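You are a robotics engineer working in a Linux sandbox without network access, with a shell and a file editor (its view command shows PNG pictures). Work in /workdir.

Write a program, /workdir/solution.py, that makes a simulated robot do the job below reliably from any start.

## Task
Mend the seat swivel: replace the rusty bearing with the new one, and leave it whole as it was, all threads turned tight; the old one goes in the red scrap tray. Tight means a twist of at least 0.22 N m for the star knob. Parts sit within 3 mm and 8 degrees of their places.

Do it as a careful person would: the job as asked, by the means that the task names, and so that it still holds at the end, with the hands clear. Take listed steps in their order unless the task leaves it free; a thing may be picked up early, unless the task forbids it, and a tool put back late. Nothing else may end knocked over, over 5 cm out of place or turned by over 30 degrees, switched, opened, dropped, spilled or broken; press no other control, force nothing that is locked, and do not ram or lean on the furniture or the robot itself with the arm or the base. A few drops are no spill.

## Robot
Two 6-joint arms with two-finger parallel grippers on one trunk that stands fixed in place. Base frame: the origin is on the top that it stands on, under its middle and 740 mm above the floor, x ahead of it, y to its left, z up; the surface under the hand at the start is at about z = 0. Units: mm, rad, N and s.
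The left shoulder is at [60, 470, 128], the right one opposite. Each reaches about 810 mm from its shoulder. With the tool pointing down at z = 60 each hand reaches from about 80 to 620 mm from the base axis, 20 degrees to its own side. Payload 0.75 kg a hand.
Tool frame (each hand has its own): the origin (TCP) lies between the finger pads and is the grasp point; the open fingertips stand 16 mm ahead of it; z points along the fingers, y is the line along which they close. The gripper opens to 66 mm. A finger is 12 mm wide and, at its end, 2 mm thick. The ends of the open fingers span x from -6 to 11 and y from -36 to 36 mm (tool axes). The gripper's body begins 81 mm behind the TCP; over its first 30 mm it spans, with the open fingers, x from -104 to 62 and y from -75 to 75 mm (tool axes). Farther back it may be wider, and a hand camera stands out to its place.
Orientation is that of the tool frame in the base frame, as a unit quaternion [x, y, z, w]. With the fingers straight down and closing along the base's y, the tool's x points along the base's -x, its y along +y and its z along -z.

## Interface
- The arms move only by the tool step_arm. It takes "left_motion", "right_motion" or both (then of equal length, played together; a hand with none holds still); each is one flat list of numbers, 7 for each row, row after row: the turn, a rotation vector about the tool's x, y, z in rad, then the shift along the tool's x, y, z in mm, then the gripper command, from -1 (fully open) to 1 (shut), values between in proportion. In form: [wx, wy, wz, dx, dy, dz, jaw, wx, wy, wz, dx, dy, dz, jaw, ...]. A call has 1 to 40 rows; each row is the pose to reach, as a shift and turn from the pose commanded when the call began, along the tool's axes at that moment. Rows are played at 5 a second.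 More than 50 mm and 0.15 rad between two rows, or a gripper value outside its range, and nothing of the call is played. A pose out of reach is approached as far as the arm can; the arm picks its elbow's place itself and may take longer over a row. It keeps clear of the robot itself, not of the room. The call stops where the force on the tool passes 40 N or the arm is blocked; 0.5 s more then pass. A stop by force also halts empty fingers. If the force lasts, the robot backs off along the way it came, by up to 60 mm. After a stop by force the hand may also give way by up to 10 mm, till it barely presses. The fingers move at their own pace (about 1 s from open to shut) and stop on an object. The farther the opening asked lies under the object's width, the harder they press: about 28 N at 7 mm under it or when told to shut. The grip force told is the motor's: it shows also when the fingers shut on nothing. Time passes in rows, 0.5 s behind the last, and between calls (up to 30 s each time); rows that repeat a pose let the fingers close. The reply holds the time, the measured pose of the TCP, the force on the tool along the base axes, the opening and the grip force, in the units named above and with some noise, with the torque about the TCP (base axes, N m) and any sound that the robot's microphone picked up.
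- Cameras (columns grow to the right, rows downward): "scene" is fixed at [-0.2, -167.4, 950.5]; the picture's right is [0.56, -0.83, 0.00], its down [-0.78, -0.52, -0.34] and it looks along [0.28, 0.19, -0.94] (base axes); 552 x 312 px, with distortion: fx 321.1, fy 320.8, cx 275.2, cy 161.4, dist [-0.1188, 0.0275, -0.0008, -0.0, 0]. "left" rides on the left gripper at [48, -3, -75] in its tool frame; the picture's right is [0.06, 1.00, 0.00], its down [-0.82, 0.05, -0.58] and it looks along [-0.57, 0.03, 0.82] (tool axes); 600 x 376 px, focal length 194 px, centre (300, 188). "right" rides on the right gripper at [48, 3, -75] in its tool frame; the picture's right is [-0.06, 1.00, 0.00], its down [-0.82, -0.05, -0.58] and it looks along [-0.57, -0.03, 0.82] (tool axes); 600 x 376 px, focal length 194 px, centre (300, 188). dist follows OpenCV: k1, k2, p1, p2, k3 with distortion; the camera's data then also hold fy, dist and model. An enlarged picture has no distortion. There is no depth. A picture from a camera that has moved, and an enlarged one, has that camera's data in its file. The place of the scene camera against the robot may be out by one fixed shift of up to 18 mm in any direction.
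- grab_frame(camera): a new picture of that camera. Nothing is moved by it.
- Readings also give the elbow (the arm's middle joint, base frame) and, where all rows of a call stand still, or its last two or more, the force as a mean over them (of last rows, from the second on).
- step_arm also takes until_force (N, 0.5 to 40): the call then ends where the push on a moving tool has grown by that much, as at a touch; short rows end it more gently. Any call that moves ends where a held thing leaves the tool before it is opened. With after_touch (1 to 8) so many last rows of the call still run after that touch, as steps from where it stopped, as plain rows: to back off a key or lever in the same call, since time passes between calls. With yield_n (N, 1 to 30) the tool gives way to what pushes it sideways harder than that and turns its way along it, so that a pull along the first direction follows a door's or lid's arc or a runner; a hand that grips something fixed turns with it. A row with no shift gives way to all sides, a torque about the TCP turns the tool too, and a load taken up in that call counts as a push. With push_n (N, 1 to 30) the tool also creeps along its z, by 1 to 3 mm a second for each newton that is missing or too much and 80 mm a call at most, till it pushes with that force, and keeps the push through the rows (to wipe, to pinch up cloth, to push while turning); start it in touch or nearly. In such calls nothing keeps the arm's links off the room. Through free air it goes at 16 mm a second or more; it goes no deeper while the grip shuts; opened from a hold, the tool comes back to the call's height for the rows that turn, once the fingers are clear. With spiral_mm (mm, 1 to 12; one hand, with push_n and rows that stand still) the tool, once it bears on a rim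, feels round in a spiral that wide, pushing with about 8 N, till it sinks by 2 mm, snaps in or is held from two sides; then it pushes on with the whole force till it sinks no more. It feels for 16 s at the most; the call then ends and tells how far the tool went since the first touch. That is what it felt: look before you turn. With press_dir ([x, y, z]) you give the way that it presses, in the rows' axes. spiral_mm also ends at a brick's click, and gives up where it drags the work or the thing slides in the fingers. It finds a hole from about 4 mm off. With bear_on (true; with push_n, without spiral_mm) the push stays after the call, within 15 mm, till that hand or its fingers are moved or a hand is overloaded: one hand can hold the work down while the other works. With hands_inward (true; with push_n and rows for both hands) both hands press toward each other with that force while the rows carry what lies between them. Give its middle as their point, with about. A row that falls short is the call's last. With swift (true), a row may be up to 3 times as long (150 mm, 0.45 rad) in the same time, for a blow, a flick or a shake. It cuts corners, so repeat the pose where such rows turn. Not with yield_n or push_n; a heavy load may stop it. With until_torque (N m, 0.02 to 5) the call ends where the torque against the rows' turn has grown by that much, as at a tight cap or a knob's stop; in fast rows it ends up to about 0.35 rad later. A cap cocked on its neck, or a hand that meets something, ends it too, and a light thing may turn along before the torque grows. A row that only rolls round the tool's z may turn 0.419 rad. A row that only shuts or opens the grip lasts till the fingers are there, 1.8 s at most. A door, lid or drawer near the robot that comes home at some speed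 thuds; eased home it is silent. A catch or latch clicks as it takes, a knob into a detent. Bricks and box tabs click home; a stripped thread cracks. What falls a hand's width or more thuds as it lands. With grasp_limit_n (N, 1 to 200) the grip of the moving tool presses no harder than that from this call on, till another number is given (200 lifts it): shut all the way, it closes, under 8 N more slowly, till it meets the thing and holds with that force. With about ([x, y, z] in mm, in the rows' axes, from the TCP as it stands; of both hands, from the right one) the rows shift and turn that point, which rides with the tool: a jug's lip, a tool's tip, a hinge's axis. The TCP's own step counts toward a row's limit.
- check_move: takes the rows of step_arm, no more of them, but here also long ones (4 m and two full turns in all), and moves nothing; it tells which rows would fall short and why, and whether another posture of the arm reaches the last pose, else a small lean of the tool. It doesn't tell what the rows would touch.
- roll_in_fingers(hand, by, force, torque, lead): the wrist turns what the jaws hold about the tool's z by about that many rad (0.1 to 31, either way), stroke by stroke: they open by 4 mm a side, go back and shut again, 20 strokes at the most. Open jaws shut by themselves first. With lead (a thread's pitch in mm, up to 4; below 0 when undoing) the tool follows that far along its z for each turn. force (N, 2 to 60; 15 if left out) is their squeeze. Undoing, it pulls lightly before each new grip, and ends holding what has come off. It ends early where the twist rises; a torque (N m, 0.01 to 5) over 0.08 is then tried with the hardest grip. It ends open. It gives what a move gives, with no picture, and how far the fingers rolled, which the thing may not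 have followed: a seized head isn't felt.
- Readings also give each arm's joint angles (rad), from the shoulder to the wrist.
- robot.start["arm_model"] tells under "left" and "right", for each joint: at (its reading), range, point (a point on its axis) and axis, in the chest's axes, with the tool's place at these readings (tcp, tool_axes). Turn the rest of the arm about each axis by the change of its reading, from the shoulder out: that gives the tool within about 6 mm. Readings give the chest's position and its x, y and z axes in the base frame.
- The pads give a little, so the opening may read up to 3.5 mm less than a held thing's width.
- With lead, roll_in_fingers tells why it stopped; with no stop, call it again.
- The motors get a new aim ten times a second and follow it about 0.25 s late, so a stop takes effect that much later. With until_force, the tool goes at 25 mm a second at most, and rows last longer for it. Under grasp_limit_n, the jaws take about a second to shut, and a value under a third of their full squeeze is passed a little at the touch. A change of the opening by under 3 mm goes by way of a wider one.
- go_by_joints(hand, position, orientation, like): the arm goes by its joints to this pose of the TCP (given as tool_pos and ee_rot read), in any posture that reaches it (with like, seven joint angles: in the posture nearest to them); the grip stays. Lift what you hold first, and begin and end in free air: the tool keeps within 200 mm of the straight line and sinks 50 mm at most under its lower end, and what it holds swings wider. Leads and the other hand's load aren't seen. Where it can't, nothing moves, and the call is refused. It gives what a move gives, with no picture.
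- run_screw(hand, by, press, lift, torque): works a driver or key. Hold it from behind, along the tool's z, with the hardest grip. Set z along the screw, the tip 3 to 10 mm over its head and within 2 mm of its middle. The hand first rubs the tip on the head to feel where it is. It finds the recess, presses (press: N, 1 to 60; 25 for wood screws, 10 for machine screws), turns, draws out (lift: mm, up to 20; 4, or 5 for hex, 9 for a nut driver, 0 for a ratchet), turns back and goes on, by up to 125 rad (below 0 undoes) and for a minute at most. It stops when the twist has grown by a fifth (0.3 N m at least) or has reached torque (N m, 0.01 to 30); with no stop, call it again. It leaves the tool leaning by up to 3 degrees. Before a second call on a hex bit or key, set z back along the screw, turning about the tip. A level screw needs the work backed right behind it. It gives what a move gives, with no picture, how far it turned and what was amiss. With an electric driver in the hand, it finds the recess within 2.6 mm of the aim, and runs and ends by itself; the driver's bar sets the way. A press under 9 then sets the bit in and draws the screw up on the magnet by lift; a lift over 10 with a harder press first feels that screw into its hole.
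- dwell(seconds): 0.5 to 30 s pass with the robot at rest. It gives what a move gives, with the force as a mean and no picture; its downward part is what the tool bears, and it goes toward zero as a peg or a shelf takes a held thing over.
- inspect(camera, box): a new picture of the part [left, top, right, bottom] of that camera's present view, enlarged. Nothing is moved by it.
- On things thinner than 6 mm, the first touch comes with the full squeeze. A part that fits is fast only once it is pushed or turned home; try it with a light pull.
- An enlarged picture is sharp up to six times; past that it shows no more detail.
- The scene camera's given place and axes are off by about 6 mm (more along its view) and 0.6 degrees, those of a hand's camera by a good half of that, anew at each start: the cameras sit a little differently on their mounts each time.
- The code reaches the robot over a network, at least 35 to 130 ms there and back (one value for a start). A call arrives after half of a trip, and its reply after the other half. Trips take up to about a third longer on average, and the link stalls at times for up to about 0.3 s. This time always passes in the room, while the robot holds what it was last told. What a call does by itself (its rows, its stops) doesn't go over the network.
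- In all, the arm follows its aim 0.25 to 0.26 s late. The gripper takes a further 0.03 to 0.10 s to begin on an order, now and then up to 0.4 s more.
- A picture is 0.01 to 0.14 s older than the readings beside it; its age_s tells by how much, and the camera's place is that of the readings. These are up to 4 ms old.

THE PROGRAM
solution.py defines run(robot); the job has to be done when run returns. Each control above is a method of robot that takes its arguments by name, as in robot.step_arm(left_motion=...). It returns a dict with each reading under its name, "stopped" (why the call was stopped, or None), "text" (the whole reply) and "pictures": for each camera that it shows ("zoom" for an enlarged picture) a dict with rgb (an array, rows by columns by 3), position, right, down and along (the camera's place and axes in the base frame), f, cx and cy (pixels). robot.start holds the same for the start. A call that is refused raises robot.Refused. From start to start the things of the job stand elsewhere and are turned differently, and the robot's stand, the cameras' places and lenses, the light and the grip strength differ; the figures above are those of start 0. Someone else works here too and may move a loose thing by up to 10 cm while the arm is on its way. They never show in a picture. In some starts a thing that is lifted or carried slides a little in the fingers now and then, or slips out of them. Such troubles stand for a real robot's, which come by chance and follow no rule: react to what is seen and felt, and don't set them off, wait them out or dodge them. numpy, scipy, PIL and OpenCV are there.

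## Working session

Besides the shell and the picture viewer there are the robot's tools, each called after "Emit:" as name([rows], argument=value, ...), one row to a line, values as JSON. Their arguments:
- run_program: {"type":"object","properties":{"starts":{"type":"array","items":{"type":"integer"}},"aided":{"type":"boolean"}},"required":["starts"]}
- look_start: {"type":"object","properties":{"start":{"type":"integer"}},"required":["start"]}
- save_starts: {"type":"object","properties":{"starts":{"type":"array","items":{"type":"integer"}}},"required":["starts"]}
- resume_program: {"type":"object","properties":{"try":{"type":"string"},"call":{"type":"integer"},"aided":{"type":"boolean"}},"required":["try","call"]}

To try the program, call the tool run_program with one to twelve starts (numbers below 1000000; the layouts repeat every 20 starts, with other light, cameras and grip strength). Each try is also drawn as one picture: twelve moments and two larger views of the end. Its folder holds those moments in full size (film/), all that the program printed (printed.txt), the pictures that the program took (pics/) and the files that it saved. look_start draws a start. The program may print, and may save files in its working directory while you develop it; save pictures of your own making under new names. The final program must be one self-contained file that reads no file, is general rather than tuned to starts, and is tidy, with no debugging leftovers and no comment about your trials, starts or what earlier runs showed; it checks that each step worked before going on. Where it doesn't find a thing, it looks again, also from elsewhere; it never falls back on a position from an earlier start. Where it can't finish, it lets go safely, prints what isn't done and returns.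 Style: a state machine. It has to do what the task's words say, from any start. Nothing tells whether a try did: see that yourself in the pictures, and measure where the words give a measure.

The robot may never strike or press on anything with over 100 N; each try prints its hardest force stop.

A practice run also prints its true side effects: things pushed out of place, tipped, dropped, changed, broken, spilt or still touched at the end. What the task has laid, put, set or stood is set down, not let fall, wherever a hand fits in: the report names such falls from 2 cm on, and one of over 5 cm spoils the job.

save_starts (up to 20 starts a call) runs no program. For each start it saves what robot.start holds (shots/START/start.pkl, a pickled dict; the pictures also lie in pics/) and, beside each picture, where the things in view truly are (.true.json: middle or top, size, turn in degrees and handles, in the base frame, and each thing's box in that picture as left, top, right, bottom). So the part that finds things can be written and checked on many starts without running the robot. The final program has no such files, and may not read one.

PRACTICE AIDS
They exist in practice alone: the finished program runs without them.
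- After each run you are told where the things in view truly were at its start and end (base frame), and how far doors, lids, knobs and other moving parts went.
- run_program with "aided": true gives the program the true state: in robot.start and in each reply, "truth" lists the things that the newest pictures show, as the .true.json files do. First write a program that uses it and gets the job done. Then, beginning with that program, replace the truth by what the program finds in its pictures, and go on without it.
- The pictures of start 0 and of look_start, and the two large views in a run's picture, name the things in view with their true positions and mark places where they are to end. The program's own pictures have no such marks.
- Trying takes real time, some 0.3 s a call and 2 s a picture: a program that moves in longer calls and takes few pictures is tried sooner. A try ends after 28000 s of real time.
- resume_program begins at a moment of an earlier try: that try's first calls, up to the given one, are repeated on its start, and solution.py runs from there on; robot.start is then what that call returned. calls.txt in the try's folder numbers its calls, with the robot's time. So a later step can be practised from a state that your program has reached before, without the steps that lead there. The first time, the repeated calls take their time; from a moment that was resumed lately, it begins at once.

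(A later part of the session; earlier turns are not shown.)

```bash
cd /workdir && cat src/a_geom.py src/b_fit.py; cat dev/build.py dev/dbg.py; cat /tmp/x_strip.py
```

```text
import cv2
import numpy as np
from scipy.linalg import block_diag
from scipy.spatial import cKDTree
from scipy.spatial.transform import Rotation

# ---------------------------------------------------------------- geometry

DOWN = np.diag([-1.0, 1.0, -1.0])
UP = np.array([0.0, 0.0, 1.0])


def rot(vector):
    return Rotation.from_rotvec(vector).as_matrix()


def rotvec(matrix):
    return Rotation.from_matrix(matrix[:3, :3]).as_rotvec()


def rot_z(angle):
    return rot([0.0, 0.0, angle])


def pose(rotation=None, place=(0.0, 0.0, 0.0)):
    out = np.eye(4)
    if rotation is not None:
        out[:3, :3] = rotation
    out[:3, 3] = place
    return out


def shift(x=0.0, y=0.0, z=0.0):
    return pose(None, (x, y, z))


def inv(frame):
    return pose(frame[:3, :3].T, -frame[:3, :3].T @ frame[:3, 3])


def apply(frame, points):
    return np.asarray(points, float) @ frame[:3, :3].T + frame[:3, 3]


def unit(vector):
    return vector / np.maximum(np.linalg.norm(vector, axis=-1, keepdims=True), 1e-9)


def wrap(angle, period=2 * np.pi):
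    return (angle + period / 2) % period - period / 2


def yaw_of(frame):
    return np.arctan2(frame[1, 0], frame[0, 0])


def ring(radius, z, count=48, centre=(0.0, 0.0)):
    turn = np.arange(count) * 2 * np.pi / count
    return np.c_[centre[0] + radius * np.cos(turn), centre[1] + radius * np.sin(turn), np.full(count, float(z))]


def drum(radius, low, high):
    return np.r_[ring(radius, low), ring(radius, high)]


def block(xs, ys, zs, round_off=0.0):
    """Points whose convex hull is a box with rounded edges."""
    inset = np.array([round_off, -round_off])
    corners = np.array([[x, y, z] for x in xs + inset for y in ys + inset for z in zs + inset])
    if not round_off:
        return corners
    steps = (-1.0, -0.414, 0.0, 0.414, 1.0)
    ways = unit(np.array([[x, y, z] for x in steps for y in steps for z in steps if max(abs(x), abs(y), abs(z)) == 1]))
    middle = corners.mean(0)
    return np.concatenate([c + round_off * ways[(ways * (c - middle) >= 0).all(1)] for c in corners])


def star(points, count, first=0.0):
    return [points @ rot_z(first + 2 * np.pi * k / count).T for k in range(count)]


# ---------------------------------------------------------------- pictures and edge fitting

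class Picture:
    """A hand camera's picture, with the camera's pose as the arm reads it."""

    def __init__(self, data):
        self.rgb = cv2.GaussianBlur(np.asarray(data["rgb"], np.float32), (0, 0), 0.7)
        self.height, self.width = self.rgb.shape[:2]
        self.f = float(data["f"])
        self.centre = np.array([data["cx"], data["cy"]], float) - 0.5
        axes = np.array([data["right"], data["down"], data["along"]], float).T
        self.read = pose(Rotation.from_matrix(axes).as_matrix(), data["position"])
        self.white, self.camera, self.hand = np.ones(3, np.float32), self.read, []

    def project(self, points):
        return self.centre + self.f * points[..., :2] / np.maximum(points[..., 2:], 5.0)

    def rays(self, pixels):
        flat = (np.asarray(pixels, float) - self.centre) / self.f
        return np.concatenate([flat, np.ones(flat.shape[:-1] + (1,))], -1)

    def sample(self, pixels, image=None):
        pixels = np.asarray(pixels, np.float32)
        return cv2.remap(self.rgb if image is None else image, pixels[..., 0], pixels[..., 1],
                         cv2.INTER_LINEAR, borderMode=cv2.BORDER_REPLICATE)

    def inside(self, pixels, margin=3):
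        return ((pixels >= margin) & (pixels < [self.width - margin, self.height - margin])).all(-1)

    def mask(self, bodies, grow=0):
        """Pixels that convex bodies, given in the camera's frame, cover."""
        out = np.zeros((self.height, self.width), np.uint8)
        for body in bodies:
            if body[:, 2].max() > 5.0:
                flat = np.clip(self.project(body), -8000, 8000)
                cv2.fillConvexPoly(out, cv2.convexHull(np.round(flat).astype(np.int32)), 1)
        if grow >= 1:
            out = (cv2.distanceTransform(1 - out, cv2.DIST_L2, 3) <= grow).astype(np.uint8)
        return out

    def covered(self, pixels, mask):
        cols = np.clip(np.round(pixels[..., 0]).astype(int), 0, self.width - 1)
        rows = np.clip(np.round(pixels[..., 1]).astype(int), 0, self.height - 1)
        return mask[rows, cols] > 0


class Edge:
    """An outline of a model: the silhouette of a convex body, or a rim (a closed line that is seen whole).

    Going outward across it the colour `channel` falls (with no channel, the colour merely changes) by about
    `contrast` or more. It is not looked for where one of the bodies `hidden_by` lies in the same line of sight.
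    """

    def __init__(self, points, channel=None, contrast=6.0, hidden_by=(), within=None, side=0, where=None, pure=False):
        self.points, self.channel, self.contrast = points, channel, contrast
        self.hidden_by, self.within, self.side, self.where, self.pure = hidden_by, within, side, where, pure

    def trace(self, picture, frame, spacing):
        """Points along the outline in the camera's frame, and their outward normals in the picture."""
        points = apply(frame, self.points)
        if points[:, 2].min() < 10.0:
            return np.zeros((0, 3)), np.zeros((0, 2))
        flat = picture.project(points)
        order = cv2.convexHull(flat.astype(np.float32), returnPoints=False)[:, 0]
        order = np.r_[order, order[0]]
        runs = np.diff(flat[order], axis=0)
        length = np.r_[0.0, np.cumsum(np.linalg.norm(runs, axis=1) + 1e-6)]
        count = int(np.clip(length[-1] / spacing, 16, 600))
        at = (np.arange(count) + 0.5) * length[-1] / count
        k = np.searchsorted(length, at) - 1
        share = ((at - length[k]) / (length[k + 1] - length[k]))[:, None]
        traced = points[order[k]] * (1 - share) + points[order[k + 1]] * share
        normals = unit(np.c_[runs[k, 1], -runs[k, 0]])
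        pixels = picture.project(traced)
        normals *= np.sign(((pixels - flat.mean(0)) * normals).sum(1))[:, None]
        keep = picture.inside(pixels)
        if len(self.hidden_by):
            hiding = picture.mask([apply(frame, body) for body in self.hidden_by])
            keep &= ~picture.covered(pixels + 2.5 * normals, hiding)
        if self.within is not None:
            keep &= picture.covered(pixels + 4 * normals, picture.mask([apply(frame, self.within)]))
        if self.where is not None:
            keep &= self.where(apply(inv(frame), traced))
        if self.side:
            upward = picture.project(traced + frame[:3, 2]) - pixels
            keep &= self.side * (unit(upward) * normals).sum(1) > 0.1
        return traced[keep], normals[keep]

    def response(self, picture, pixels, normals, reach):
        """How strong an edge lies at each whole pixel step along the normals, in units of the contrast."""
        steps = np.arange(-reach - 3, reach + 4)
        line = pixels[:, None] + steps[None, :, None] * normals[:, None]
        across = 1.5 * np.c_[-normals[:, 1], normals[:, 0]][:, None]
        colour = sum(picture.sample(line + k * across) for k in (-1, 0, 1)) / 3 * picture.white
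        fall = colour[:, 2:-4] - colour[:, 4:-2]
        if self.channel is None:
            strength = np.linalg.norm(fall, axis=2) / np.sqrt(3)
        else:
            strength = np.maximum(fall @ np.asarray(self.channel, np.float32), 0.0)
        allowed = picture.inside(line[:, 3:-3], 2)
        if self.pure:
            level = colour @ np.asarray(self.channel, np.float32)
            allowed &= level[:, 6:] < 0.3 * level[:, :-6]
        return strength / self.contrast, allowed


class Fit:
    """A fitted pose: how much of the outline was found, and the covariance of its turn and shift."""

    def __init__(self, frame, found=0, sought=0, covariance=None, marks=()):
        self.frame, self.found, self.sought, self.marks = frame, found, sought, marks
        self.share = found / max(sought, 1)
        self.covariance = np.eye(6) * 1e6 if covariance is None else covariance

    def merit(self):
        return self.found - 0.3 * (self.sought - self.found)


def nudge(frame, step):
    """The frame after a turn about its own origin and a shift, both along its own axes."""
    return frame @ pose(rot(step[:3]), step[3:])


def edge_peaks(picture, edges, frame, blind, reach, spacing):
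    """For points along the outlines: how they move with the pose, and the likeliest edges near each."""
    rows = []
    for edge in edges:
        points, normals = edge.trace(picture, frame, spacing)
        pixels = picture.project(points)
        if blind is not None:
            seen = ~picture.covered(pixels, blind)
            points, normals, pixels = points[seen], normals[seen], pixels[seen]
        if not len(points):
            continue
        strength, allowed = edge.response(picture, pixels, normals, reach)
        before, here, after = strength[:, :-2], strength[:, 1:-1], strength[:, 2:]
        peak = (here > before) & (here >= after) & (here > 0.4) & allowed[:, 1:-1]
        offset = np.arange(-reach + 1, reach) + 0.5 * (after - before) / np.maximum(2 * here - before - after, 1e-6)
        worth = np.where(peak, here / (here + 1.0), 0.0)
        if blind is not None:
            worth *= ~picture.covered(pixels[:, None] + np.where(peak, offset, 0.0)[..., None] * normals[:, None], blind)
        pull = np.c_[normals, -(normals * points[:, :2]).sum(1) / points[:, 2]] * (picture.f / points[:, 2:])
        pull = pull @ frame[:3, :3]
        rows.append((np.c_[np.cross(apply(inv(frame), points), pull), pull], np.where(peak, offset, 0.0), worth, pixels))
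    return [np.concatenate(column) for column in zip(*rows)] if rows else None


def fit_pose(picture, edges, guess, doubt, blind=None, reach=12, spacing=5.0, start=None):
    """Pull a model's outlines onto the picture's edges.

    `guess` is the model's pose in the camera's frame and `doubt` how far off it may be: three turns (rad) and three
    shifts (mm) along its own axes. The search begins `reach` pixels wide and narrows down.
    """
    frame = guess if start is None else start
    belief = np.diag(1.0 / np.square(doubt))
    width = float(reach)
    for last in (False,) * 4 + (True,):
        peaks = edge_peaks(picture, edges, frame, blind, int(max(width, 4)) + 2, spacing)
        if peaks is None:
            return Fit(frame)
        slopes, offsets, worth, pixels = peaks
        strayed = np.r_[rotvec(inv(guess) @ frame), (inv(guess) @ frame)[:3, 3]]
        step = np.zeros(6)
        for _ in range(4):
            sigma = max(width / 2, 0.9)
            miss = offsets - (slopes @ step)[:, None]
            liking = worth ** 3 * np.exp(-0.5 * (miss / sigma) ** 2)
            best = np.arange(len(miss)), liking.argmax(1)
            weight = liking[best] / (liking[best] + 0.05) / (1 + (miss[best] / sigma) ** 2) / (3 * sigma ** 2)
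            normal = slopes.T @ (slopes * weight[:, None]) + belief
            step = np.linalg.solve(normal, slopes.T @ (weight * offsets[best]) - belief @ strayed)
            width *= (1.8 / max(reach, 1.8)) ** (1 / 13)
        frame = nudge(frame, step)
        if last:
            hit = (np.abs(miss[best]) < 1.3) & (worth[best] > 0)
            return Fit(frame, int(hit.sum()), len(hit), np.linalg.inv(normal), (pixels, hit, miss[best]))


def grid(*spans):
    """All steps (three turns, three shifts) made of the given values; a number stands for itself alone."""
    return np.stack(np.meshgrid(*[np.atleast_1d(span) for span in spans], indexing="ij"), -1).reshape(-1, 6).astype(float)


def span(extent, step):
    return np.linspace(-extent, extent, 2 * int(np.ceil(extent / step)) + 1)


def search(picture, edges, guess, steps, blind=None, blur=2.0, keep=3):
    """The few poses, out of the guess nudged by each step, whose outlines agree best with the picture."""
    soft = cv2.GaussianBlur(picture.rgb, (0, 0), blur / 2) * picture.white
    turns = guess[:3, :3] @ Rotation.from_rotvec(steps[:, :3]).as_matrix()
    places = apply(guess, steps[:, 3:])
    score = np.zeros(len(steps))
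    for edge in edges:
        points, normals = edge.trace(picture, guess, 3.0 * blur)
        if not len(points):
            continue
        local = apply(inv(guess), points).astype(np.float32)
        image = soft if edge.channel is None else soft @ np.asarray(edge.channel, np.float32)
        for k in range(0, len(steps), 4000):
            some = slice(k, k + 4000)
            pixels = picture.project(local @ turns[some].transpose(0, 2, 1) + places[some, None])
            fall = picture.sample(pixels - blur * normals, image) - picture.sample(pixels + blur * normals, image)
            strength = (np.linalg.norm(fall, axis=2) / np.sqrt(3) if edge.channel is None else fall) / edge.contrast
            worth = strength / (np.abs(strength) + 2.0)
            unseen = ~picture.inside(pixels) if blind is None else ~picture.inside(pixels) | picture.covered(pixels, blind)
            score[some] += np.where(unseen, 0.15, worth).sum(1)
    corners = apply(guess, np.concatenate([edge.points[::max(1, len(edge.points) // 8)] for edge in edges]))
    chosen, outlines = [], []
    for k in np.argsort(-score)[:60]:
        frame = nudge(guess, steps[k])
        outline = picture.project(apply(frame @ inv(guess), corners))
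        if all(np.abs(outline - other).max() > 3 * blur for other in outlines):
            chosen.append(frame)
            outlines.append(outline)
        if len(chosen) == keep:
            break
    return chosen


def locate(picture, edges, guess, doubt, steps, blind=None, blur=2.0, keep=3, spacing=4.0):
    """Search coarsely, refine the best few poses and return the one with the most outline found."""
    fits = [fit_pose(picture, edges, guess, doubt, blind, int(2 * blur + 2), spacing, start)
            for start in search(picture, edges, guess, steps, blind, blur, keep)]
    return max(fits, key=Fit.merit)
"""build.py final | dev [stop=N] [resume=RUN:CALL] [extra=FILE]"""
import sys, glob, pickle, base64, zlib
src = ''.join(open(f).read() for f in sorted(glob.glob('/workdir/src/*.py')))
opt = dict(a.split('=') for a in sys.argv[2:])
if sys.argv[1] == 'final':
    src = ''.join(l for l in src.splitlines(True) if not l.rstrip().endswith('# dev'))
else:
    src += open('/workdir/dev/dbg.py').read()
    if 'stop' in opt: src += f"STOP_AFTER = {opt['stop']}\n"
    if 'resume' in opt:
        r, n = opt['resume'].split(':')
        blob = pickle.load(open(glob.glob(f'/workdir/runs/{r}*/log.pkl')[0], 'rb'))['snap'][int(n)]
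        src += f"import base64, zlib\nSNAP = ({n}, zlib.decompress(base64.b64decode({base64.b64encode(zlib.compress(blob))!r})))\n"
    if 'extra' in opt: src += open(opt['extra']).read()
open(opt.get('out', '/workdir/solution.py'), 'w').write(src)
print(len(src.splitlines()), 'lines')


# ---- development harness
import pickle as _pk, os as _os, time as _time, traceback as _tb, sys as _sys, types as _types, io as _io
np.set_printoptions(precision=2, suppress=True, linewidth=200)
_LOG = []; _SNAP = {}; _TXT = []; _OUT = ['.']; _N = [0]; _BASE = [0]
_mod = _types.ModuleType('devmod'); _sys.modules['devmod'] = _mod
for _k, _v in list(globals().items()):
    if isinstance(_v, type) and _v.__module__ == Job.__module__ and _k != 'Job':
        _v.__module__ = 'devmod'; setattr(_mod, _k, _v)
Job.__module__ = 'devmod'; _mod.Job = Job
def _n(): return len(_LOG) + _BASE[0]
def say(*a):
    _TXT.append(' '.join([f'[{_n()}]'] + [str(x) for x in a]))
def show(name, pic, fit, *extra):
    _N[0] += 1
    im = (np.clip(pic.rgb / 255, 0, 1) ** .7 * 255).astype(np.uint8)[:, :, ::-1].copy()
    if len(fit.marks):
        for q, h in zip(*fit.marks[:2]): cv2.circle(im, tuple(int(v) for v in np.round(q)), 1, (0, 255, 255) if h else (0, 0, 255), -1)
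    cv2.putText(im, f'c{_n()} {name} {fit.found}/{fit.sought}', (4, 370), 0, .5, (255, 255, 0), 1)
    cv2.imwrite(f'{_OUT[0]}/f{_n():04d}_{_N[0]:03d}_{name.replace(" ", "_")}.jpg', im, [cv2.IMWRITE_JPEG_QUALITY, 85])
    say('  see', name, f'{fit.found}/{fit.sought}={fit.share:.2f}', *extra)
class _P(_pk.Pickler):
    def persistent_id(s, o): return 'robot' if isinstance(o, _Rec) else 'view' if isinstance(o, np.ndarray) and o.ndim == 3 and o.shape[0] > 300 else None
def enter(job, state):
    say('STATE', state.__name__, job.part.name if job.part else '', job.bound, job.arm.side if job.arm else '', 't', _TIME[0])
    b = _io.BytesIO(); _P(b).dump((job, state.__name__)); _SNAP[_n()] = b.getvalue()
    if _SET[0] > STOP_AFTER or len(_LOG) > MAX_CALLS: raise _End()
_TIME = [0]; _SET = [0]; MAX_CALLS = 1100
def _pack(r):
    r = dict(r)
    r['pictures'] = {k: {**p, 'rgb': cv2.imencode('.png', np.asarray(p['rgb']))[1]} for k, p in (r.get('pictures') or {}).items()}
    return r
def _unpack(r):
    r = dict(r)
    r['pictures'] = {k: {**p, 'rgb': cv2.imdecode(p['rgb'], 1)} for k, p in r['pictures'].items()}
    return r
class _End(BaseException): pass
_STD = ('stops so far', 'time', 'left_', 'right_', 'chest', 'left joints', 'right joints', 'taken')
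class _Rec:
    def __init__(s, robot, past=None):
        s.robot = robot; s.past = past
        s.start = _unpack(past['start']) if past else robot.start
        s.Refused = robot.Refused if robot else type('Refused', (Exception,), {})
        s.first = _pack(s.start)
    def __getattr__(s, name):
        def f(**kw):
            if len(_LOG) > MAX_CALLS + 100: raise _End()
            if s.robot is None:
                n = _n() - s.past['base']
                if n >= len(s.past['log']): raise _End()
                nm, _, r = s.past['log'][n]
                if nm != name: say('REPLAY DIVERGES', nm, name); raise _End()
                _LOG.append((nm, kw, r)); r = _unpack(r)
            else:
                try: r = getattr(s.robot, name)(**kw)
                except s.Refused as e: say('REFUSED', name, e); raise
                _LOG.append((name, kw, _pack(r)))
            _TIME[0] = r.get('time', _TIME[0])
            extra = [l for l in r['text'].split('\n') if l and not l.startswith(_STD) and 'times; it has' not in l]
            if extra or r['stopped']: say('  >>', name, {k: v for k, v in kw.items() if 'motion' not in k}, r['stopped'], '|', ' | '.join(extra))
            return r
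        return f
_print = print
def print(*a):
    _SET[0] += str(a[0]).startswith('Setback')
    say('PRINT', *a); _print(f'[{_n()}]', *a)
def _load(blob, rec):
    u = _pk.Unpickler(_io.BytesIO(blob)); u.persistent_load = lambda k: rec if k == 'robot' else None
    return u.load()
def _go_on(job, state, robot):
    while state is not None:
        enter(job, state)
        state = job.step(state, robot.Refused)
    print('left to do:', job.left_to_do())
_run = run
def run(robot, past=None, at=None):
    rec = _Rec(robot, past); t0 = _time.time()
    try:
        if SNAP is not None or at is not None:
            _BASE[0], blob = (at, past['snap'][at]) if at is not None else SNAP
            job, name = _load(blob, rec); job.patience = PATIENCE; _upgrade(job)
            _go_on(job, HOOK(job, name), rec)
        else: _run(rec)
    except _End: say('END')
    except Exception: print(_tb.format_exc(), 'CRASH')
    print('real', round(_time.time() - t0), 'cpu', round(_time.process_time()), 'sim', _TIME[0], 'pics', sum(1 for l in _LOG if l[2]['pictures']))
    open(_OUT[0] + '/say.txt', 'w').write('\n'.join(_TXT) + '\n')
    if robot is not None: _pk.dump({'start': rec.first, 'log': _LOG, 'snap': _SNAP, 'base': _BASE[0]}, open('log.pkl', 'wb'))
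def _upgrade(job):
    if not isinstance(job.knob, Knob):
        old, new = job.knob, Knob()
        new.frame = old.frame @ pose(rot_z(np.pi / 5))
        job.stack = [new if p is old else p for p in job.stack]; job.wanted = [new if p is old else p for p in job.wanted]
        if job.part is old:
            job.part = new
            if job.held is not None: job.held = job.held @ pose(rot_z(np.pi / 5))
        job.knob = new
def HOOK(job, name): return getattr(job, name)
SNAP = None
STOP_AFTER = 99
def HOOK(job, name):
    def go():
        arm = job.arm
        for k in range(60):
            arm.roll(0.04)
            say('curve', round(arm.rolled, 3), round(arm.twist, 3), round(arm.opening, 1), round(arm.push,1))
            if arm.twist > 1.3: break
        job.let_go(); arm.rise(170)
        job.sight(arm); job.check(arm, job.knob, job.knob.frame, 4, 0.6)
        say('knob', (inv(job.stand) @ job.knob.frame)[:3, 3], np.degrees(yaw_of(job.knob.frame)))
    return go
```

```bash
cd /workdir && cat src/c_models.py src/e_see.py
```

```text
# ---------------------------------------------------------------- shapes of the things (mm, origin under their axis)

GREENER = np.array([-0.7, 1.0, -0.3])
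REDDER = np.array([1.0, -0.6, -0.4])
DARKER = np.full(3, -1 / 3)
SHANK_TOP = 101.0
POST_TOP = 121.0
THREAD_START = 117.7
TRAY_FLOOR = 4.0

PLATE = block([-60, 60], [-75, 75], [1.8, 19.0], 2.6)
PLATE_TOP = block([-58, 58], [-73, 73], [18.9, 19.0])
FOOT = block([-44.9, 44.9], [-44.9, 44.9], [19.0, 25.0], 3.0)
PEDESTAL = drum(22.2, 25, 56)
RIBS = star(np.array([[x, y, z] for x, z in ((20, 25), (43, 25), (20, 50)) for y in (-3, 3)], float), 4)
BOLTS = star(drum(6, 25, 29) + [34, 34, 0], 4)
SHANK = np.r_[drum(7.03, 56, SHANK_TOP - 1), ring(6.03, SHANK_TOP)]
SHANK_END = drum(7.03, SHANK_TOP - 3, SHANK_TOP)
STUD = np.r_[drum(3.95, SHANK_TOP, POST_TOP - 1.5), ring(3.05, POST_TOP)]
TRUNK = np.r_[drum(52, 0, 70), ring(45, 140)]
HAND_CORNERS = np.array([[9.0, 0, 16], [-6, 0, 16], [63, 0, -68], [-104, 0, -81]])


def finger_bodies(opening):
    one = np.array([[8.9, 0, 16], [-0.8, 0, 16], [8.9, 2, 16], [-0.8, 2, 16],
                    [19.4, 5.7, -40], [-21.2, 5.7, -40], [19.4, 29.5, -40], [-21.2, 29.5, -40]]) + [0, opening / 2, 0]
    return [one, one * [1, -1, 1]]


def finger_roots(opening):
    one = block([-24, 17], [6, 75], [-56, -22]) + [0, opening / 2, 0]
    return [one, one * [1, -1, 1]]


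def finger_edges(opening):
    return [Edge(body, DARKER, 8, where=lambda points: points[:, 2] > -12) for body in finger_bodies(opening)]


def hand_room(points, opening):
    """About how far (mm) the nearest of some points, given in the tool's frame, keeps from the hand."""
    x, y, height = points[:, 0], np.abs(points[:, 1]), 16.0 - points[:, 2]
    fingers = np.max([-height, y - np.minimum(opening / 2 + 2 + 0.8 * height, 78), x - 9 - 0.25 * height,
                      -1 - 0.4 * height - x], axis=0)
    body = np.max([np.where(x > 20, 70, 92) - height, y - 78, x - 70, -108 - x], axis=0)
    return min(fingers.min(), body.min())


def skin(body):
    """Points all round a convex body, at its top and half way up."""
    corners = cv2.convexHull(body[:, :2].astype(np.float32))[:, 0]
    line = np.concatenate([np.linspace(a, b, int(np.linalg.norm(b - a) / 6) + 1, endpoint=False)
                           for a, b in zip(corners, np.roll(corners, -1, 0))])
    return np.concatenate([np.c_[line, np.full(len(line), z)] for z in (body[:, 2].max(), body[:, 2].mean())])


STAND_POINTS = np.concatenate([skin(body) for body in [PLATE, FOOT, PEDESTAL, SHANK, STUD] + BOLTS])


class Thing:
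    """A loose thing: its shape and colour, and its pose when it was last seen.

    `tints` bounds the logarithms of its red over green and of its green over blue. A picture must show the share
    `proof` of its outlines. `tips` are the angles by which it may lie tipped over.
    """

    tips, tip = (0.0,), 0.0

    def __init__(self, name, tints, proof=0.78):
        self.name, self.tints, self.proof = name, np.array(tints), proof
        self.frame = None

    def shaped(self, bodies, holes, edges, level, period=0.0):
        """Give it its shape. `level` is the height of the outline that it is known by from above, and `period` the
        turn after which it looks the same (0 if it is round)."""
        self.bodies, self.holes, self.edges, self.level, self.period = bodies, holes, edges, level, period
        self.points = np.concatenate([skin(body) for body in bodies] + bodies)
        self.radius = np.linalg.norm(self.points[:, :2], axis=1).max()
        self.height = self.points[:, 2].max()
        return self

    def lie(self, tip):
        self.tip = tip

    def plan(self, yaw, cell):
        """Its shape from above, as a mask with rows along x."""
        half = int(self.radius / cell) + 4
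        out = np.zeros((2 * half + 1, 2 * half + 1), np.uint8)
        for shapes, value in ((self.bodies, 255), (self.holes, 0)):
            for shape in shapes:
                corners = np.round(16 * ((shape @ rot_z(yaw).T)[:, 1::-1] / cell + half)).astype(np.int32)
                cv2.fillConvexPoly(out, cv2.convexHull(corners), value, cv2.LINE_AA, 4)
        return out.astype(np.float32)

    def has_colour(self, colours):
        colours = np.maximum(colours, 4.0)
        tint = np.log(colours[..., :2] / colours[..., 1:])
        return ((tint > self.tints[:, 0]) & (tint < self.tints[:, 1])).all(-1)


class Part(Thing):
    """A part of the swivel. It belongs on the post at the height `seat`, and is a close fit from the height `entry` down.

    The fingers pinch it `pinch` above its underside, where it is `width` wide, leaning by one of `leans` to gain
    reach; `load` is about its weight (kg).
    """

    def __init__(self, name, tints, seat, entry, pinch, width, load):
        super().__init__(name, tints)
        self.seat, self.entry, self.pinch, self.width, self.load = seat, entry, pinch, width, load
        self.leans = (0.14, 0.25, 0.36)


class Knob(Part):
    """The star knob. After a fall it may lie on its hub and two lobes, on two lobes alone, or upside down."""

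    tips = (0.0, 0.96, np.pi / 2, np.pi)

    def __init__(self):
        super().__init__("star knob", ((-0.35, 0.15), (-0.4, 0.15)), 109.5, POST_TOP, 13.0, 39.5, 0.05)
        quarter = np.linspace(0, np.pi / 2, 4)
        lobe = []
        for z, way in ((13.97, -1), (22.52, 1)):
            for slope in quarter:
                radius, height = 2.27 + 1.53 * np.cos(slope), z + way * 1.53 * np.sin(slope)
                lobe += [[16.84 + radius * np.cos(turn), 1.19 + radius * np.sin(turn), height] for turn in quarter]
                lobe.append([0.0, 2.28 + radius, height])
        self.upright = star(np.r_[lobe, np.multiply(lobe, [1, -1, 1])], 5, np.pi) + [drum(8.8, 0, 15)]
        self.lie(0.0)

    def placed(self, tip):
        """The upright knob's pose when it lies tipped like this, with its widest place over the origin."""
        turn = rot([0.0, tip, 0.0])
        return pose(turn, (-(turn @ [-4, 0, 17])[0] if tip else 0.0, 0.0, -(np.concatenate(self.upright) @ turn[2]).min()))

    def lie(self, tip):
        """Take the shape that it has when tipped like this, and work out the swing that rights it a step."""
        placed = self.placed(tip)
        bodies = [apply(placed, body) for body in self.upright]
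        edges = [Edge(body, None, 5, [other for other in bodies if other is not body]) for body in bodies]
        if tip == np.pi:
            edges += [Edge(apply(placed, ring(radius, 0.0)), None, 4) for radius in (8.8, 4.0)]
        self.tip, self.next_tip = tip, np.pi / 2 if tip == np.pi else 0.0
        self.righting = placed @ inv(self.placed(self.next_tip))
        self.pinch = max(apply(placed, [-4, 0, 17])[2], 12.0) if tip else 13.0
        self.leans = (0.0, 0.555 * (tip - self.next_tip), -0.445 * (tip - self.next_tip)) if tip else (0.0,)
        self.proof = 0.7 if tip else 0.78
        self.shaped(bodies, [], edges, 20.0, 2 * np.pi / (1 if tip else 5))


def make_disc(part, height, bore):
    body, hole = drum(part.width / 2, 0, height), ring(bore, height)
    edges = [Edge(ring(part.width / 2, height, 96), None, 4), Edge(hole, None, 4), Edge(body, None, 4, side=-1)]
    return part.shaped([body], [hole], edges, height)


def make_bearing(name, tints):
    return make_disc(Part(name, tints, seat=56.0, entry=SHANK_TOP, pinch=10.0, width=52.0, load=0.3), 16, 7.6)


def make_collar():
    tints = ((-0.25, 0.6), (0.3, 3.0))
    return make_disc(Part("brass collar", tints, seat=SHANK_TOP, entry=POST_TOP, pinch=7.8, width=30.0, load=0.05), 9, 4.53)


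def make_spider():
    hub, bore = drum(20, 0, 28), ring(7.57, 28)
    arms = star(block([10, 85], [-10.95, 10.95], [2, 11.93], 0.5), 4, np.pi / 4)
    holes = star(ring(3.57, 11.93, 24, (73, 0)), 4, np.pi / 4)
    edges = [Edge(ring(20, 28, 96), None, 3), Edge(bore, None, 3)] + [Edge(line, None, 4, [hub]) for line in arms + holes]
    spider = Part("spider", ((0.06, 0.5), (-0.15, 0.35)), seat=72.0, entry=SHANK_TOP, pinch=20.0, width=40.0, load=0.4)
    return spider.shaped([hub] + arms, [bore] + holes, edges, 12.0, np.pi / 2)


def make_tray():
    body = block([-65, 65], [-55, 55], [0, 30], 3.0)
    return Thing("scrap tray", ((0.5, 3.0), (-0.4, 0.36)), 0.66).shaped([body], [], [Edge(body, REDDER, 12)], 25.0, np.pi)


def stand_edges(on_post):
    """The outlines of the stand, less what the bodies on its post hide."""
    above = [PEDESTAL, SHANK, STUD] + RIBS + BOLTS + on_post
    top = max(body[:, 2].max() for body in on_post + [PEDESTAL])
    edges = [Edge(PLATE, GREENER, 5, above + [FOOT], pure=True), Edge(FOOT, -GREENER, 5, above, within=PLATE_TOP)]
    if top < SHANK_TOP - 10:
        edges.append(Edge(SHANK, None, 5, [STUD], where=lambda points: points[:, 2] > top + 5))
    if top < POST_TOP - 5:
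        edges.append(Edge(STUD, None, 5, where=lambda points: points[:, 2] > max(top, SHANK_TOP) + 4))
    return edges


# ---------------------------------------------------------------- finding things

TABLE = np.array([[40.0, -480.0], [590.0, 480.0]])
CELL = 1.5


def blobs(mask, least):
    count, labels, stats, _ = cv2.connectedComponentsWithStats(mask.astype(np.uint8))
    return [labels == k for k in np.argsort(-stats[:, 4]) if k and stats[k, 4] >= least]


def on_plane(picture, pixels, z):
    """Where the rays through the pixels meet the level plane at that height."""
    rays = picture.rays(pixels) @ picture.camera[:3, :3].T
    eye = picture.camera[:3, 3]
    return eye + rays * (z - eye[2]) / np.minimum(rays[..., 2:], -0.05)


def find_stand(picture):
    """The stand's pose in the camera's frame, searched for in the whole picture."""
    green = cv2.GaussianBlur((picture.rgb * picture.white) @ GREENER.astype(np.float32), (0, 0), 1) > 9
    joined = cv2.morphologyEx(green.astype(np.uint8), cv2.MORPH_CLOSE, np.ones((25, 25), np.uint8))
    blind = picture.mask(picture.hand, 4)
    edges = stand_edges([drum(26, 56, 133)])
    best = Fit(np.eye(4))
    for region in blobs(joined, 200)[:5]:
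        spots = on_plane(picture, np.argwhere(region & green)[:, ::-1], 15.0)
        middle = (np.percentile(spots, 2, axis=0) + np.percentile(spots, 98, axis=0)) / 2
        if not (150 < middle[0] < 520 and abs(middle[1]) < 330):
            continue
        for yaw in np.arange(-6, 6) * np.pi / 12:
            guess = inv(picture.camera) @ pose(rot_z(yaw), (middle[0], middle[1], 0.0))
            steps = grid(0, 0, [-0.09, 0, 0.09], span(36, 4), span(36, 4), [-15, 0, 15])
            fit = locate(picture, edges, guess, [0.06, 0.06, 0.3, 60, 60, 25], steps, blind, 2.5, keep=1, spacing=3)
            if fit.found > best.found and fit.share > 0.45:
                best = fit
    return best


def from_above(picture, z):
    """The table as a map with rows along x, true for what lies at the height z, and which cells of it were seen."""
    xs, ys = np.meshgrid(*[np.arange(low, high, CELL) for low, high in TABLE.T], indexing="ij")
    points = apply(inv(picture.camera), np.stack([xs, ys, np.full(xs.shape, z)], -1))
    pixels = picture.project(points)
    seen = picture.inside(pixels) & (points[..., 2] > 20) & ~picture.covered(pixels, picture.mask(picture.hand, 4))
    return picture.sample(pixels) * picture.white, seen


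def grain(image, contrast):
    """The direction of the edges in each cell, as a vector at twice their angle that is as long as they are clear."""
    soft = cv2.GaussianBlur(np.atleast_3d(image).astype(np.float32), (0, 0), 0.7)
    down, along = (np.atleast_3d(slope) for slope in np.gradient(soft, axis=(0, 1)))
    strength = (down ** 2 + along ** 2).mean(2) + contrast ** 2
    return np.dstack([(down ** 2 - along ** 2).mean(2) / strength, (2 * down * along).mean(2) / strength])


def candidates(picture, thing, most=3):
    """The likeliest poses of a thing that lies on the table, by its shape from above and its colour."""
    image, seen = from_above(picture, thing.level)
    edges = cv2.GaussianBlur(grain(image, 2.5) * seen[..., None], (0, 0), 0.5 + thing.radius / 50)
    coloured = (thing.has_colour(image) & seen).astype(np.float32)
    yaws = np.arange(0.0, thing.period, 8.0 / thing.radius) if thing.period else [0.0]
    scores = []
    for yaw in yaws:
        plan = thing.plan(yaw, CELL)
        outline = grain(plan, 60.0)
        agreed = sum(cv2.filter2D(edges[..., k], -1, outline[..., k], borderType=cv2.BORDER_CONSTANT) for k in (0, 1))
        cover = cv2.filter2D(coloured, -1, plan / plan.sum(), borderType=cv2.BORDER_CONSTANT)
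        scores.append(agreed / np.linalg.norm(outline, axis=2).sum() * np.clip(2 * cover, 0, 1))
    best, turn = np.max(scores, 0), np.argmax(scores, 0)
    found = []
    while len(found) < most and best.max() > 0.2:
        cell = np.unravel_index(best.argmax(), best.shape)
        found.append(pose(rot_z(yaws[turn[cell]]), (*(TABLE[0] + CELL * np.array(cell)), 0.0)))
        cv2.circle(best, (int(cell[1]), int(cell[0])), int(thing.radius / CELL), 0.0, -1)
    return found


def match(picture, thing, guess, reach, turn=0.1, tilt=0.015, hidden_by=()):
    """The thing's fit, with its true pose, if the picture shows it within `reach` mm and `turn` rad of the guess."""
    frame = inv(picture.camera) @ guess
    blind = picture.mask(picture.hand + [apply(inv(picture.camera), body) for body in hidden_by], 3)
    distance = max(np.linalg.norm(frame[:3, 3]), 50.0)
    step = max(3.5 * distance / picture.f, reach / 9)
    blur = step * picture.f / distance
    turn_step = 1.5 * step / thing.radius
    steps = grid(0, 0, span(turn_step, turn_step) if thing.period else 0, span(reach, step), span(reach, step),
                 span(reach, 0.8 * distance * turn_step))
    steps[:, 3:] = steps[:, 3:] * [1, 1, 0] + steps[:, 5:] * unit(inv(frame)[:3, 3])
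    doubt = [tilt, tilt, 0.3 if thing.period else 1e-4] + [reach + 2] * 3
    turns = span(turn, 3 * turn_step) if thing.period and turn > 1.5 * turn_step else [0.0]
    fit = max((locate(picture, thing.edges, frame @ pose(rot_z(angle)), doubt, steps, blind, blur, keep=2)
               for angle in turns), key=Fit.merit)
    shown = picture.mask([apply(fit.frame, body) for body in thing.bodies]) > blind
    colour = np.median(picture.rgb[shown], axis=0) * picture.white if shown.any() else np.ones(3)  # dev
    show(thing.name + (f' tip{thing.tip:.1f}' if thing.tip else ''), picture, fit, 'z', round((picture.camera @ fit.frame)[2, 3], 1), 'tint', np.log(np.maximum(colour[:2], 4) / np.maximum(colour[1:], 4)), 'off', (inv(frame) @ fit.frame)[:3, 3], np.degrees(rotvec(inv(frame) @ fit.frame)))  # dev
    if fit.share > thing.proof and fit.found > 40 and thing.has_colour(picture.rgb[shown] * picture.white).sum() > 0.3 * shown.sum():
        return Fit(picture.camera @ fit.frame, fit.found, fit.sought)
    return None


def match_stand(picture, guess, on_post, proof):
    """The fit of the stand near its guessed pose, or None."""
    frame, blind = inv(picture.camera) @ guess, picture.mask(picture.hand, 5)
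    for reach, turn, blur in ((6, 0.0, 3.0), (36, 0.09, 8.0)):
        steps = grid(0, 0, span(turn, 0.03), span(reach, blur / 2), span(reach, blur / 2), span(reach, 12))
        fit = locate(picture, stand_edges(on_post), frame, [0.03] * 3 + [2 * reach] * 3, steps, blind, blur)
        show("stand", picture, fit)  # dev
        if fit.share > proof and fit.found > 50:
            return fit
    return None
```

```bash
cd /workdir && grep STATE runs/013_start12/say.txt | tail -8; python dev/build.py dev stop=3 resume=013_start12:589 extra=/tmp/x_strip.py
```

```text
[576] STATE screw star knob post right t 888.9
[579] STATE wind star knob post right t 907.6
[583] STATE grasp star knob post right t 911.5
[588] STATE screw star knob post right t 922.0
[589] STATE tighten star knob post right t 930.4
[596] STATE choose star knob post right t 936.8
[596] STATE review star knob post right t 936.8
[602] STATE finish star knob post right t 940.6
1730 lines
```

Emit:
resume_program(try="013_start12", call=589)

```text
start 12: the program ran to its end; ended at 985 s after 64 calls; force stops 0; side effects: none; picture: runs/015_start12/film.png
truly, at the start (base frame, mm): new bearing middle [326.0, 144.0, 8.0], turned -174.0 degrees; seat spider middle [349.0, -11.0, 86.0], turned -90.0 degrees; brass collar middle [349.0, -11.0, 105.0], turned -90.0 degrees; star knob middle [349.0, -12.0, 121.0], turned -90.0 degrees; rusty bearing middle [349.0, -11.0, 64.0], turned -90.0 degrees; scrap top [364.0, -230.0, 4.0], turned -88.0 degrees; red scrap tray middle [364.0, -230.0, 15.0], turned -88.0 degrees; swivel stand middle [349.0, -11.0, 60.0], turned -90.0 degrees; leaflet middle [614.0, -15.0, 133.0], turned -95.0 degrees
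truly, at the end (base frame, mm): new bearing middle [349.0, -12.0, 64.0], turned 177.0 degrees; seat spider middle [350.0, -10.0, 86.0], turned -90.0 degrees; brass collar middle [349.0, -11.0, 105.0], turned -99.0 degrees; star knob middle [264.0, -91.0, 12.0], turned 21.0 degrees; rusty bearing middle [360.0, -222.0, 12.0], turned -108.0 degrees; scrap top [364.0, -229.0, 4.0], turned -88.0 degrees; swivel stand middle [349.0, -11.0, 60.0], turned -90.0 degrees; yellow duster middle [278.0, 478.0, 25.0], its own corners [[383.0, 517.0, 5.0], [330.0, 433.0, 29.0], [223.0, 416.0, 39.0], [223.0, 545.0, 61.0]], 21% lying open; red scrap tray middle [364.0, -229.0, 15.0], turned -88.0 degrees; leaflet middle [614.0, -15.0, 133.0], turned -95.0 degrees; cloth tub middle [389.0, 474.0, 40.0], turned -90.0 degrees; green cloth middle [478.0, 483.0, 34.0], its own corners [[509.0, 480.0, 5.0], [454.0, 398.0, 7.0], [545.0, 405.0, 53.0], [494.0, 580.0, 62.0]], 26% lying open
[653] left to do: ['the star knob is not tight']
[653] real 29 cpu 2 sim 984.5 pics 2
```

```bash
cd /workdir && cat runs/015_start12/say.txt | cut -c1-200 | head -80; tail -70 runs/015_start12/calls.txt | cut -c1-200 | head -12; wc -l runs/015_start12/calls.txt runs/013_start12/calls.txt; head -3 runs/013_start12/calls.txt | cut -c1-200
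```

```text
[589] STATE go star knob post right t 0
[590] curve 0.363 0.03 0.0 7.5
[591] curve 0.403 0.037 0.0 8.0
[592] curve 0.438 -0.001 0.0 7.5
[593] curve 0.483 0.028 0.0 8.9
[594] curve 0.517 -0.011 0.0 7.5
[595] curve 0.559 0.017 0.0 10.5
[596] curve 0.599 -0.007 0.0 -7.0
[597] curve 0.646 0.006 0.0 -2.1
[598] curve 0.679 -0.029 0.0 -7.7
[599] curve 0.723 0.015 0.0 -2.1
[600] curve 0.757 -0.015 0.0 0.3
[601] curve 0.798 0.002 0.0 -11.4
[602] curve 0.841 -0.009 0.0 -3.6
[603] curve 0.878 0.027 0.0 8.6
[604] curve 0.92 -0.002 0.0 10.2
[605] curve 0.963 -0.001 0.0 -1.0
[606] curve 0.997 0.02 0.0 -2.0
[607] curve 1.042 0.06 0.0 1.6
[608] curve 1.073 0.007 0.0 0.4
[609] curve 1.119 -0.007 0.0 -6.3
[610] curve 1.162 0.021 0.0 2.2
[611] curve 1.201 0.016 0.0 -6.1
[612] curve 1.234 0.007 0.0 -3.2
[613] curve 1.278 0.024 0.0 2.5
[614] curve 1.323 0.03 0.0 4.4
[615] curve 1.354 -0.033 0.0 0.5
[616] curve 1.401 -0.02 0.0 4.7
[617] curve 1.438 0.005 0.0 2.7
[618] curve 1.484 0.049 0.0 4.6
[619] curve 1.518 0.04 0.0 4.0
[620] curve 1.56 0.01 0.0 8.1
[621] curve 1.599 0.072 0.0 4.2
[622] curve 1.641 0.008 0.0 6.8
[623] curve 1.679 -0.017 0.0 1.9
[624] curve 1.714 0.021 0.0 -9.3
[625] curve 1.758 0.012 0.0 2.6
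[626] curve 1.792 0.009 0.0 9.4
[627] curve 1.841 0.03 0.0 -2.0
[628] curve 1.874 -0.008 0.0 -5.6
[629] curve 1.916 -0.002 0.0 -4.4
[630] curve 1.96 -0.02 0.0 -5.4
[631] curve 1.995 -0.004 0.0 -9.9
[632] curve 2.037 0.047 0.0 9.1
[633] curve 2.08 0.008 0.0 11.9
[634] curve 2.112 0.041 0.0 -8.8
[635] curve 2.157 0.026 0.0 5.6
[636] curve 2.194 -0.014 0.0 9.5
[637] curve 2.234 0.026 0.0 -6.1
[638] curve 2.279 0.005 0.0 8.6
[639] curve 2.32 -0.022 0.0 7.4
[640] curve 2.356 0.005 0.0 10.8
[641] curve 2.393 0.004 0.0 -5.8
[642] curve 2.438 0.01 0.0 -8.5
[643] curve 2.477 0.039 0.0 -10.4
[644] curve 2.515 0.008 0.0 5.1
[645] curve 2.557 0.027 0.0 10.6
[646] curve 2.597 0.021 0.0 6.9
[647] curve 2.642 0.026 0.0 9.4
[648] curve 2.674 0.004 0.0 -8.4
[649] curve 2.717 0.012 0.0 -6.0
[652]   see stand 201/205=0.98
[652] sight right innov [ 0.19 -0.15  4.66] [-2.38 -1.48 -0.03] left [-0.52 -0.37 -0.04] J6 2.72
[653]   see star knob 76/274=0.28 z 129.4 tint [0.2  0.07] off [-0.86  3.01  2.41] [ 0.    0.08 20.63]
[653] knob [-20.3   12.98 126.96] 115.18357614721887
[653] PRINT left to do: ['the star knob is not tight']
[653] PRINT real 29 cpu 2 sim 984.5 pics 2
584 913.6 s step_arm
585 915.7 s step_arm
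586 917.7 s step_arm
587 919.7 s step_arm
588 921.6 s step_arm
589 930.2 s step_arm
590 931.0 s step_arm
591 931.8 s step_arm
592 932.7 s step_arm
593 933.5 s step_arm
594 934.3 s step_arm
595 935.2 s step_arm
  653 runs/015_start12/calls.txt
  604 runs/013_start12/calls.txt
 1257 total
1 0.1 s inspect
2 3.0 s step_arm
3 3.1 s inspect
```

```bash
cd /workdir && python dev/build.py dev stop=6
```

```text
1717 lines
```

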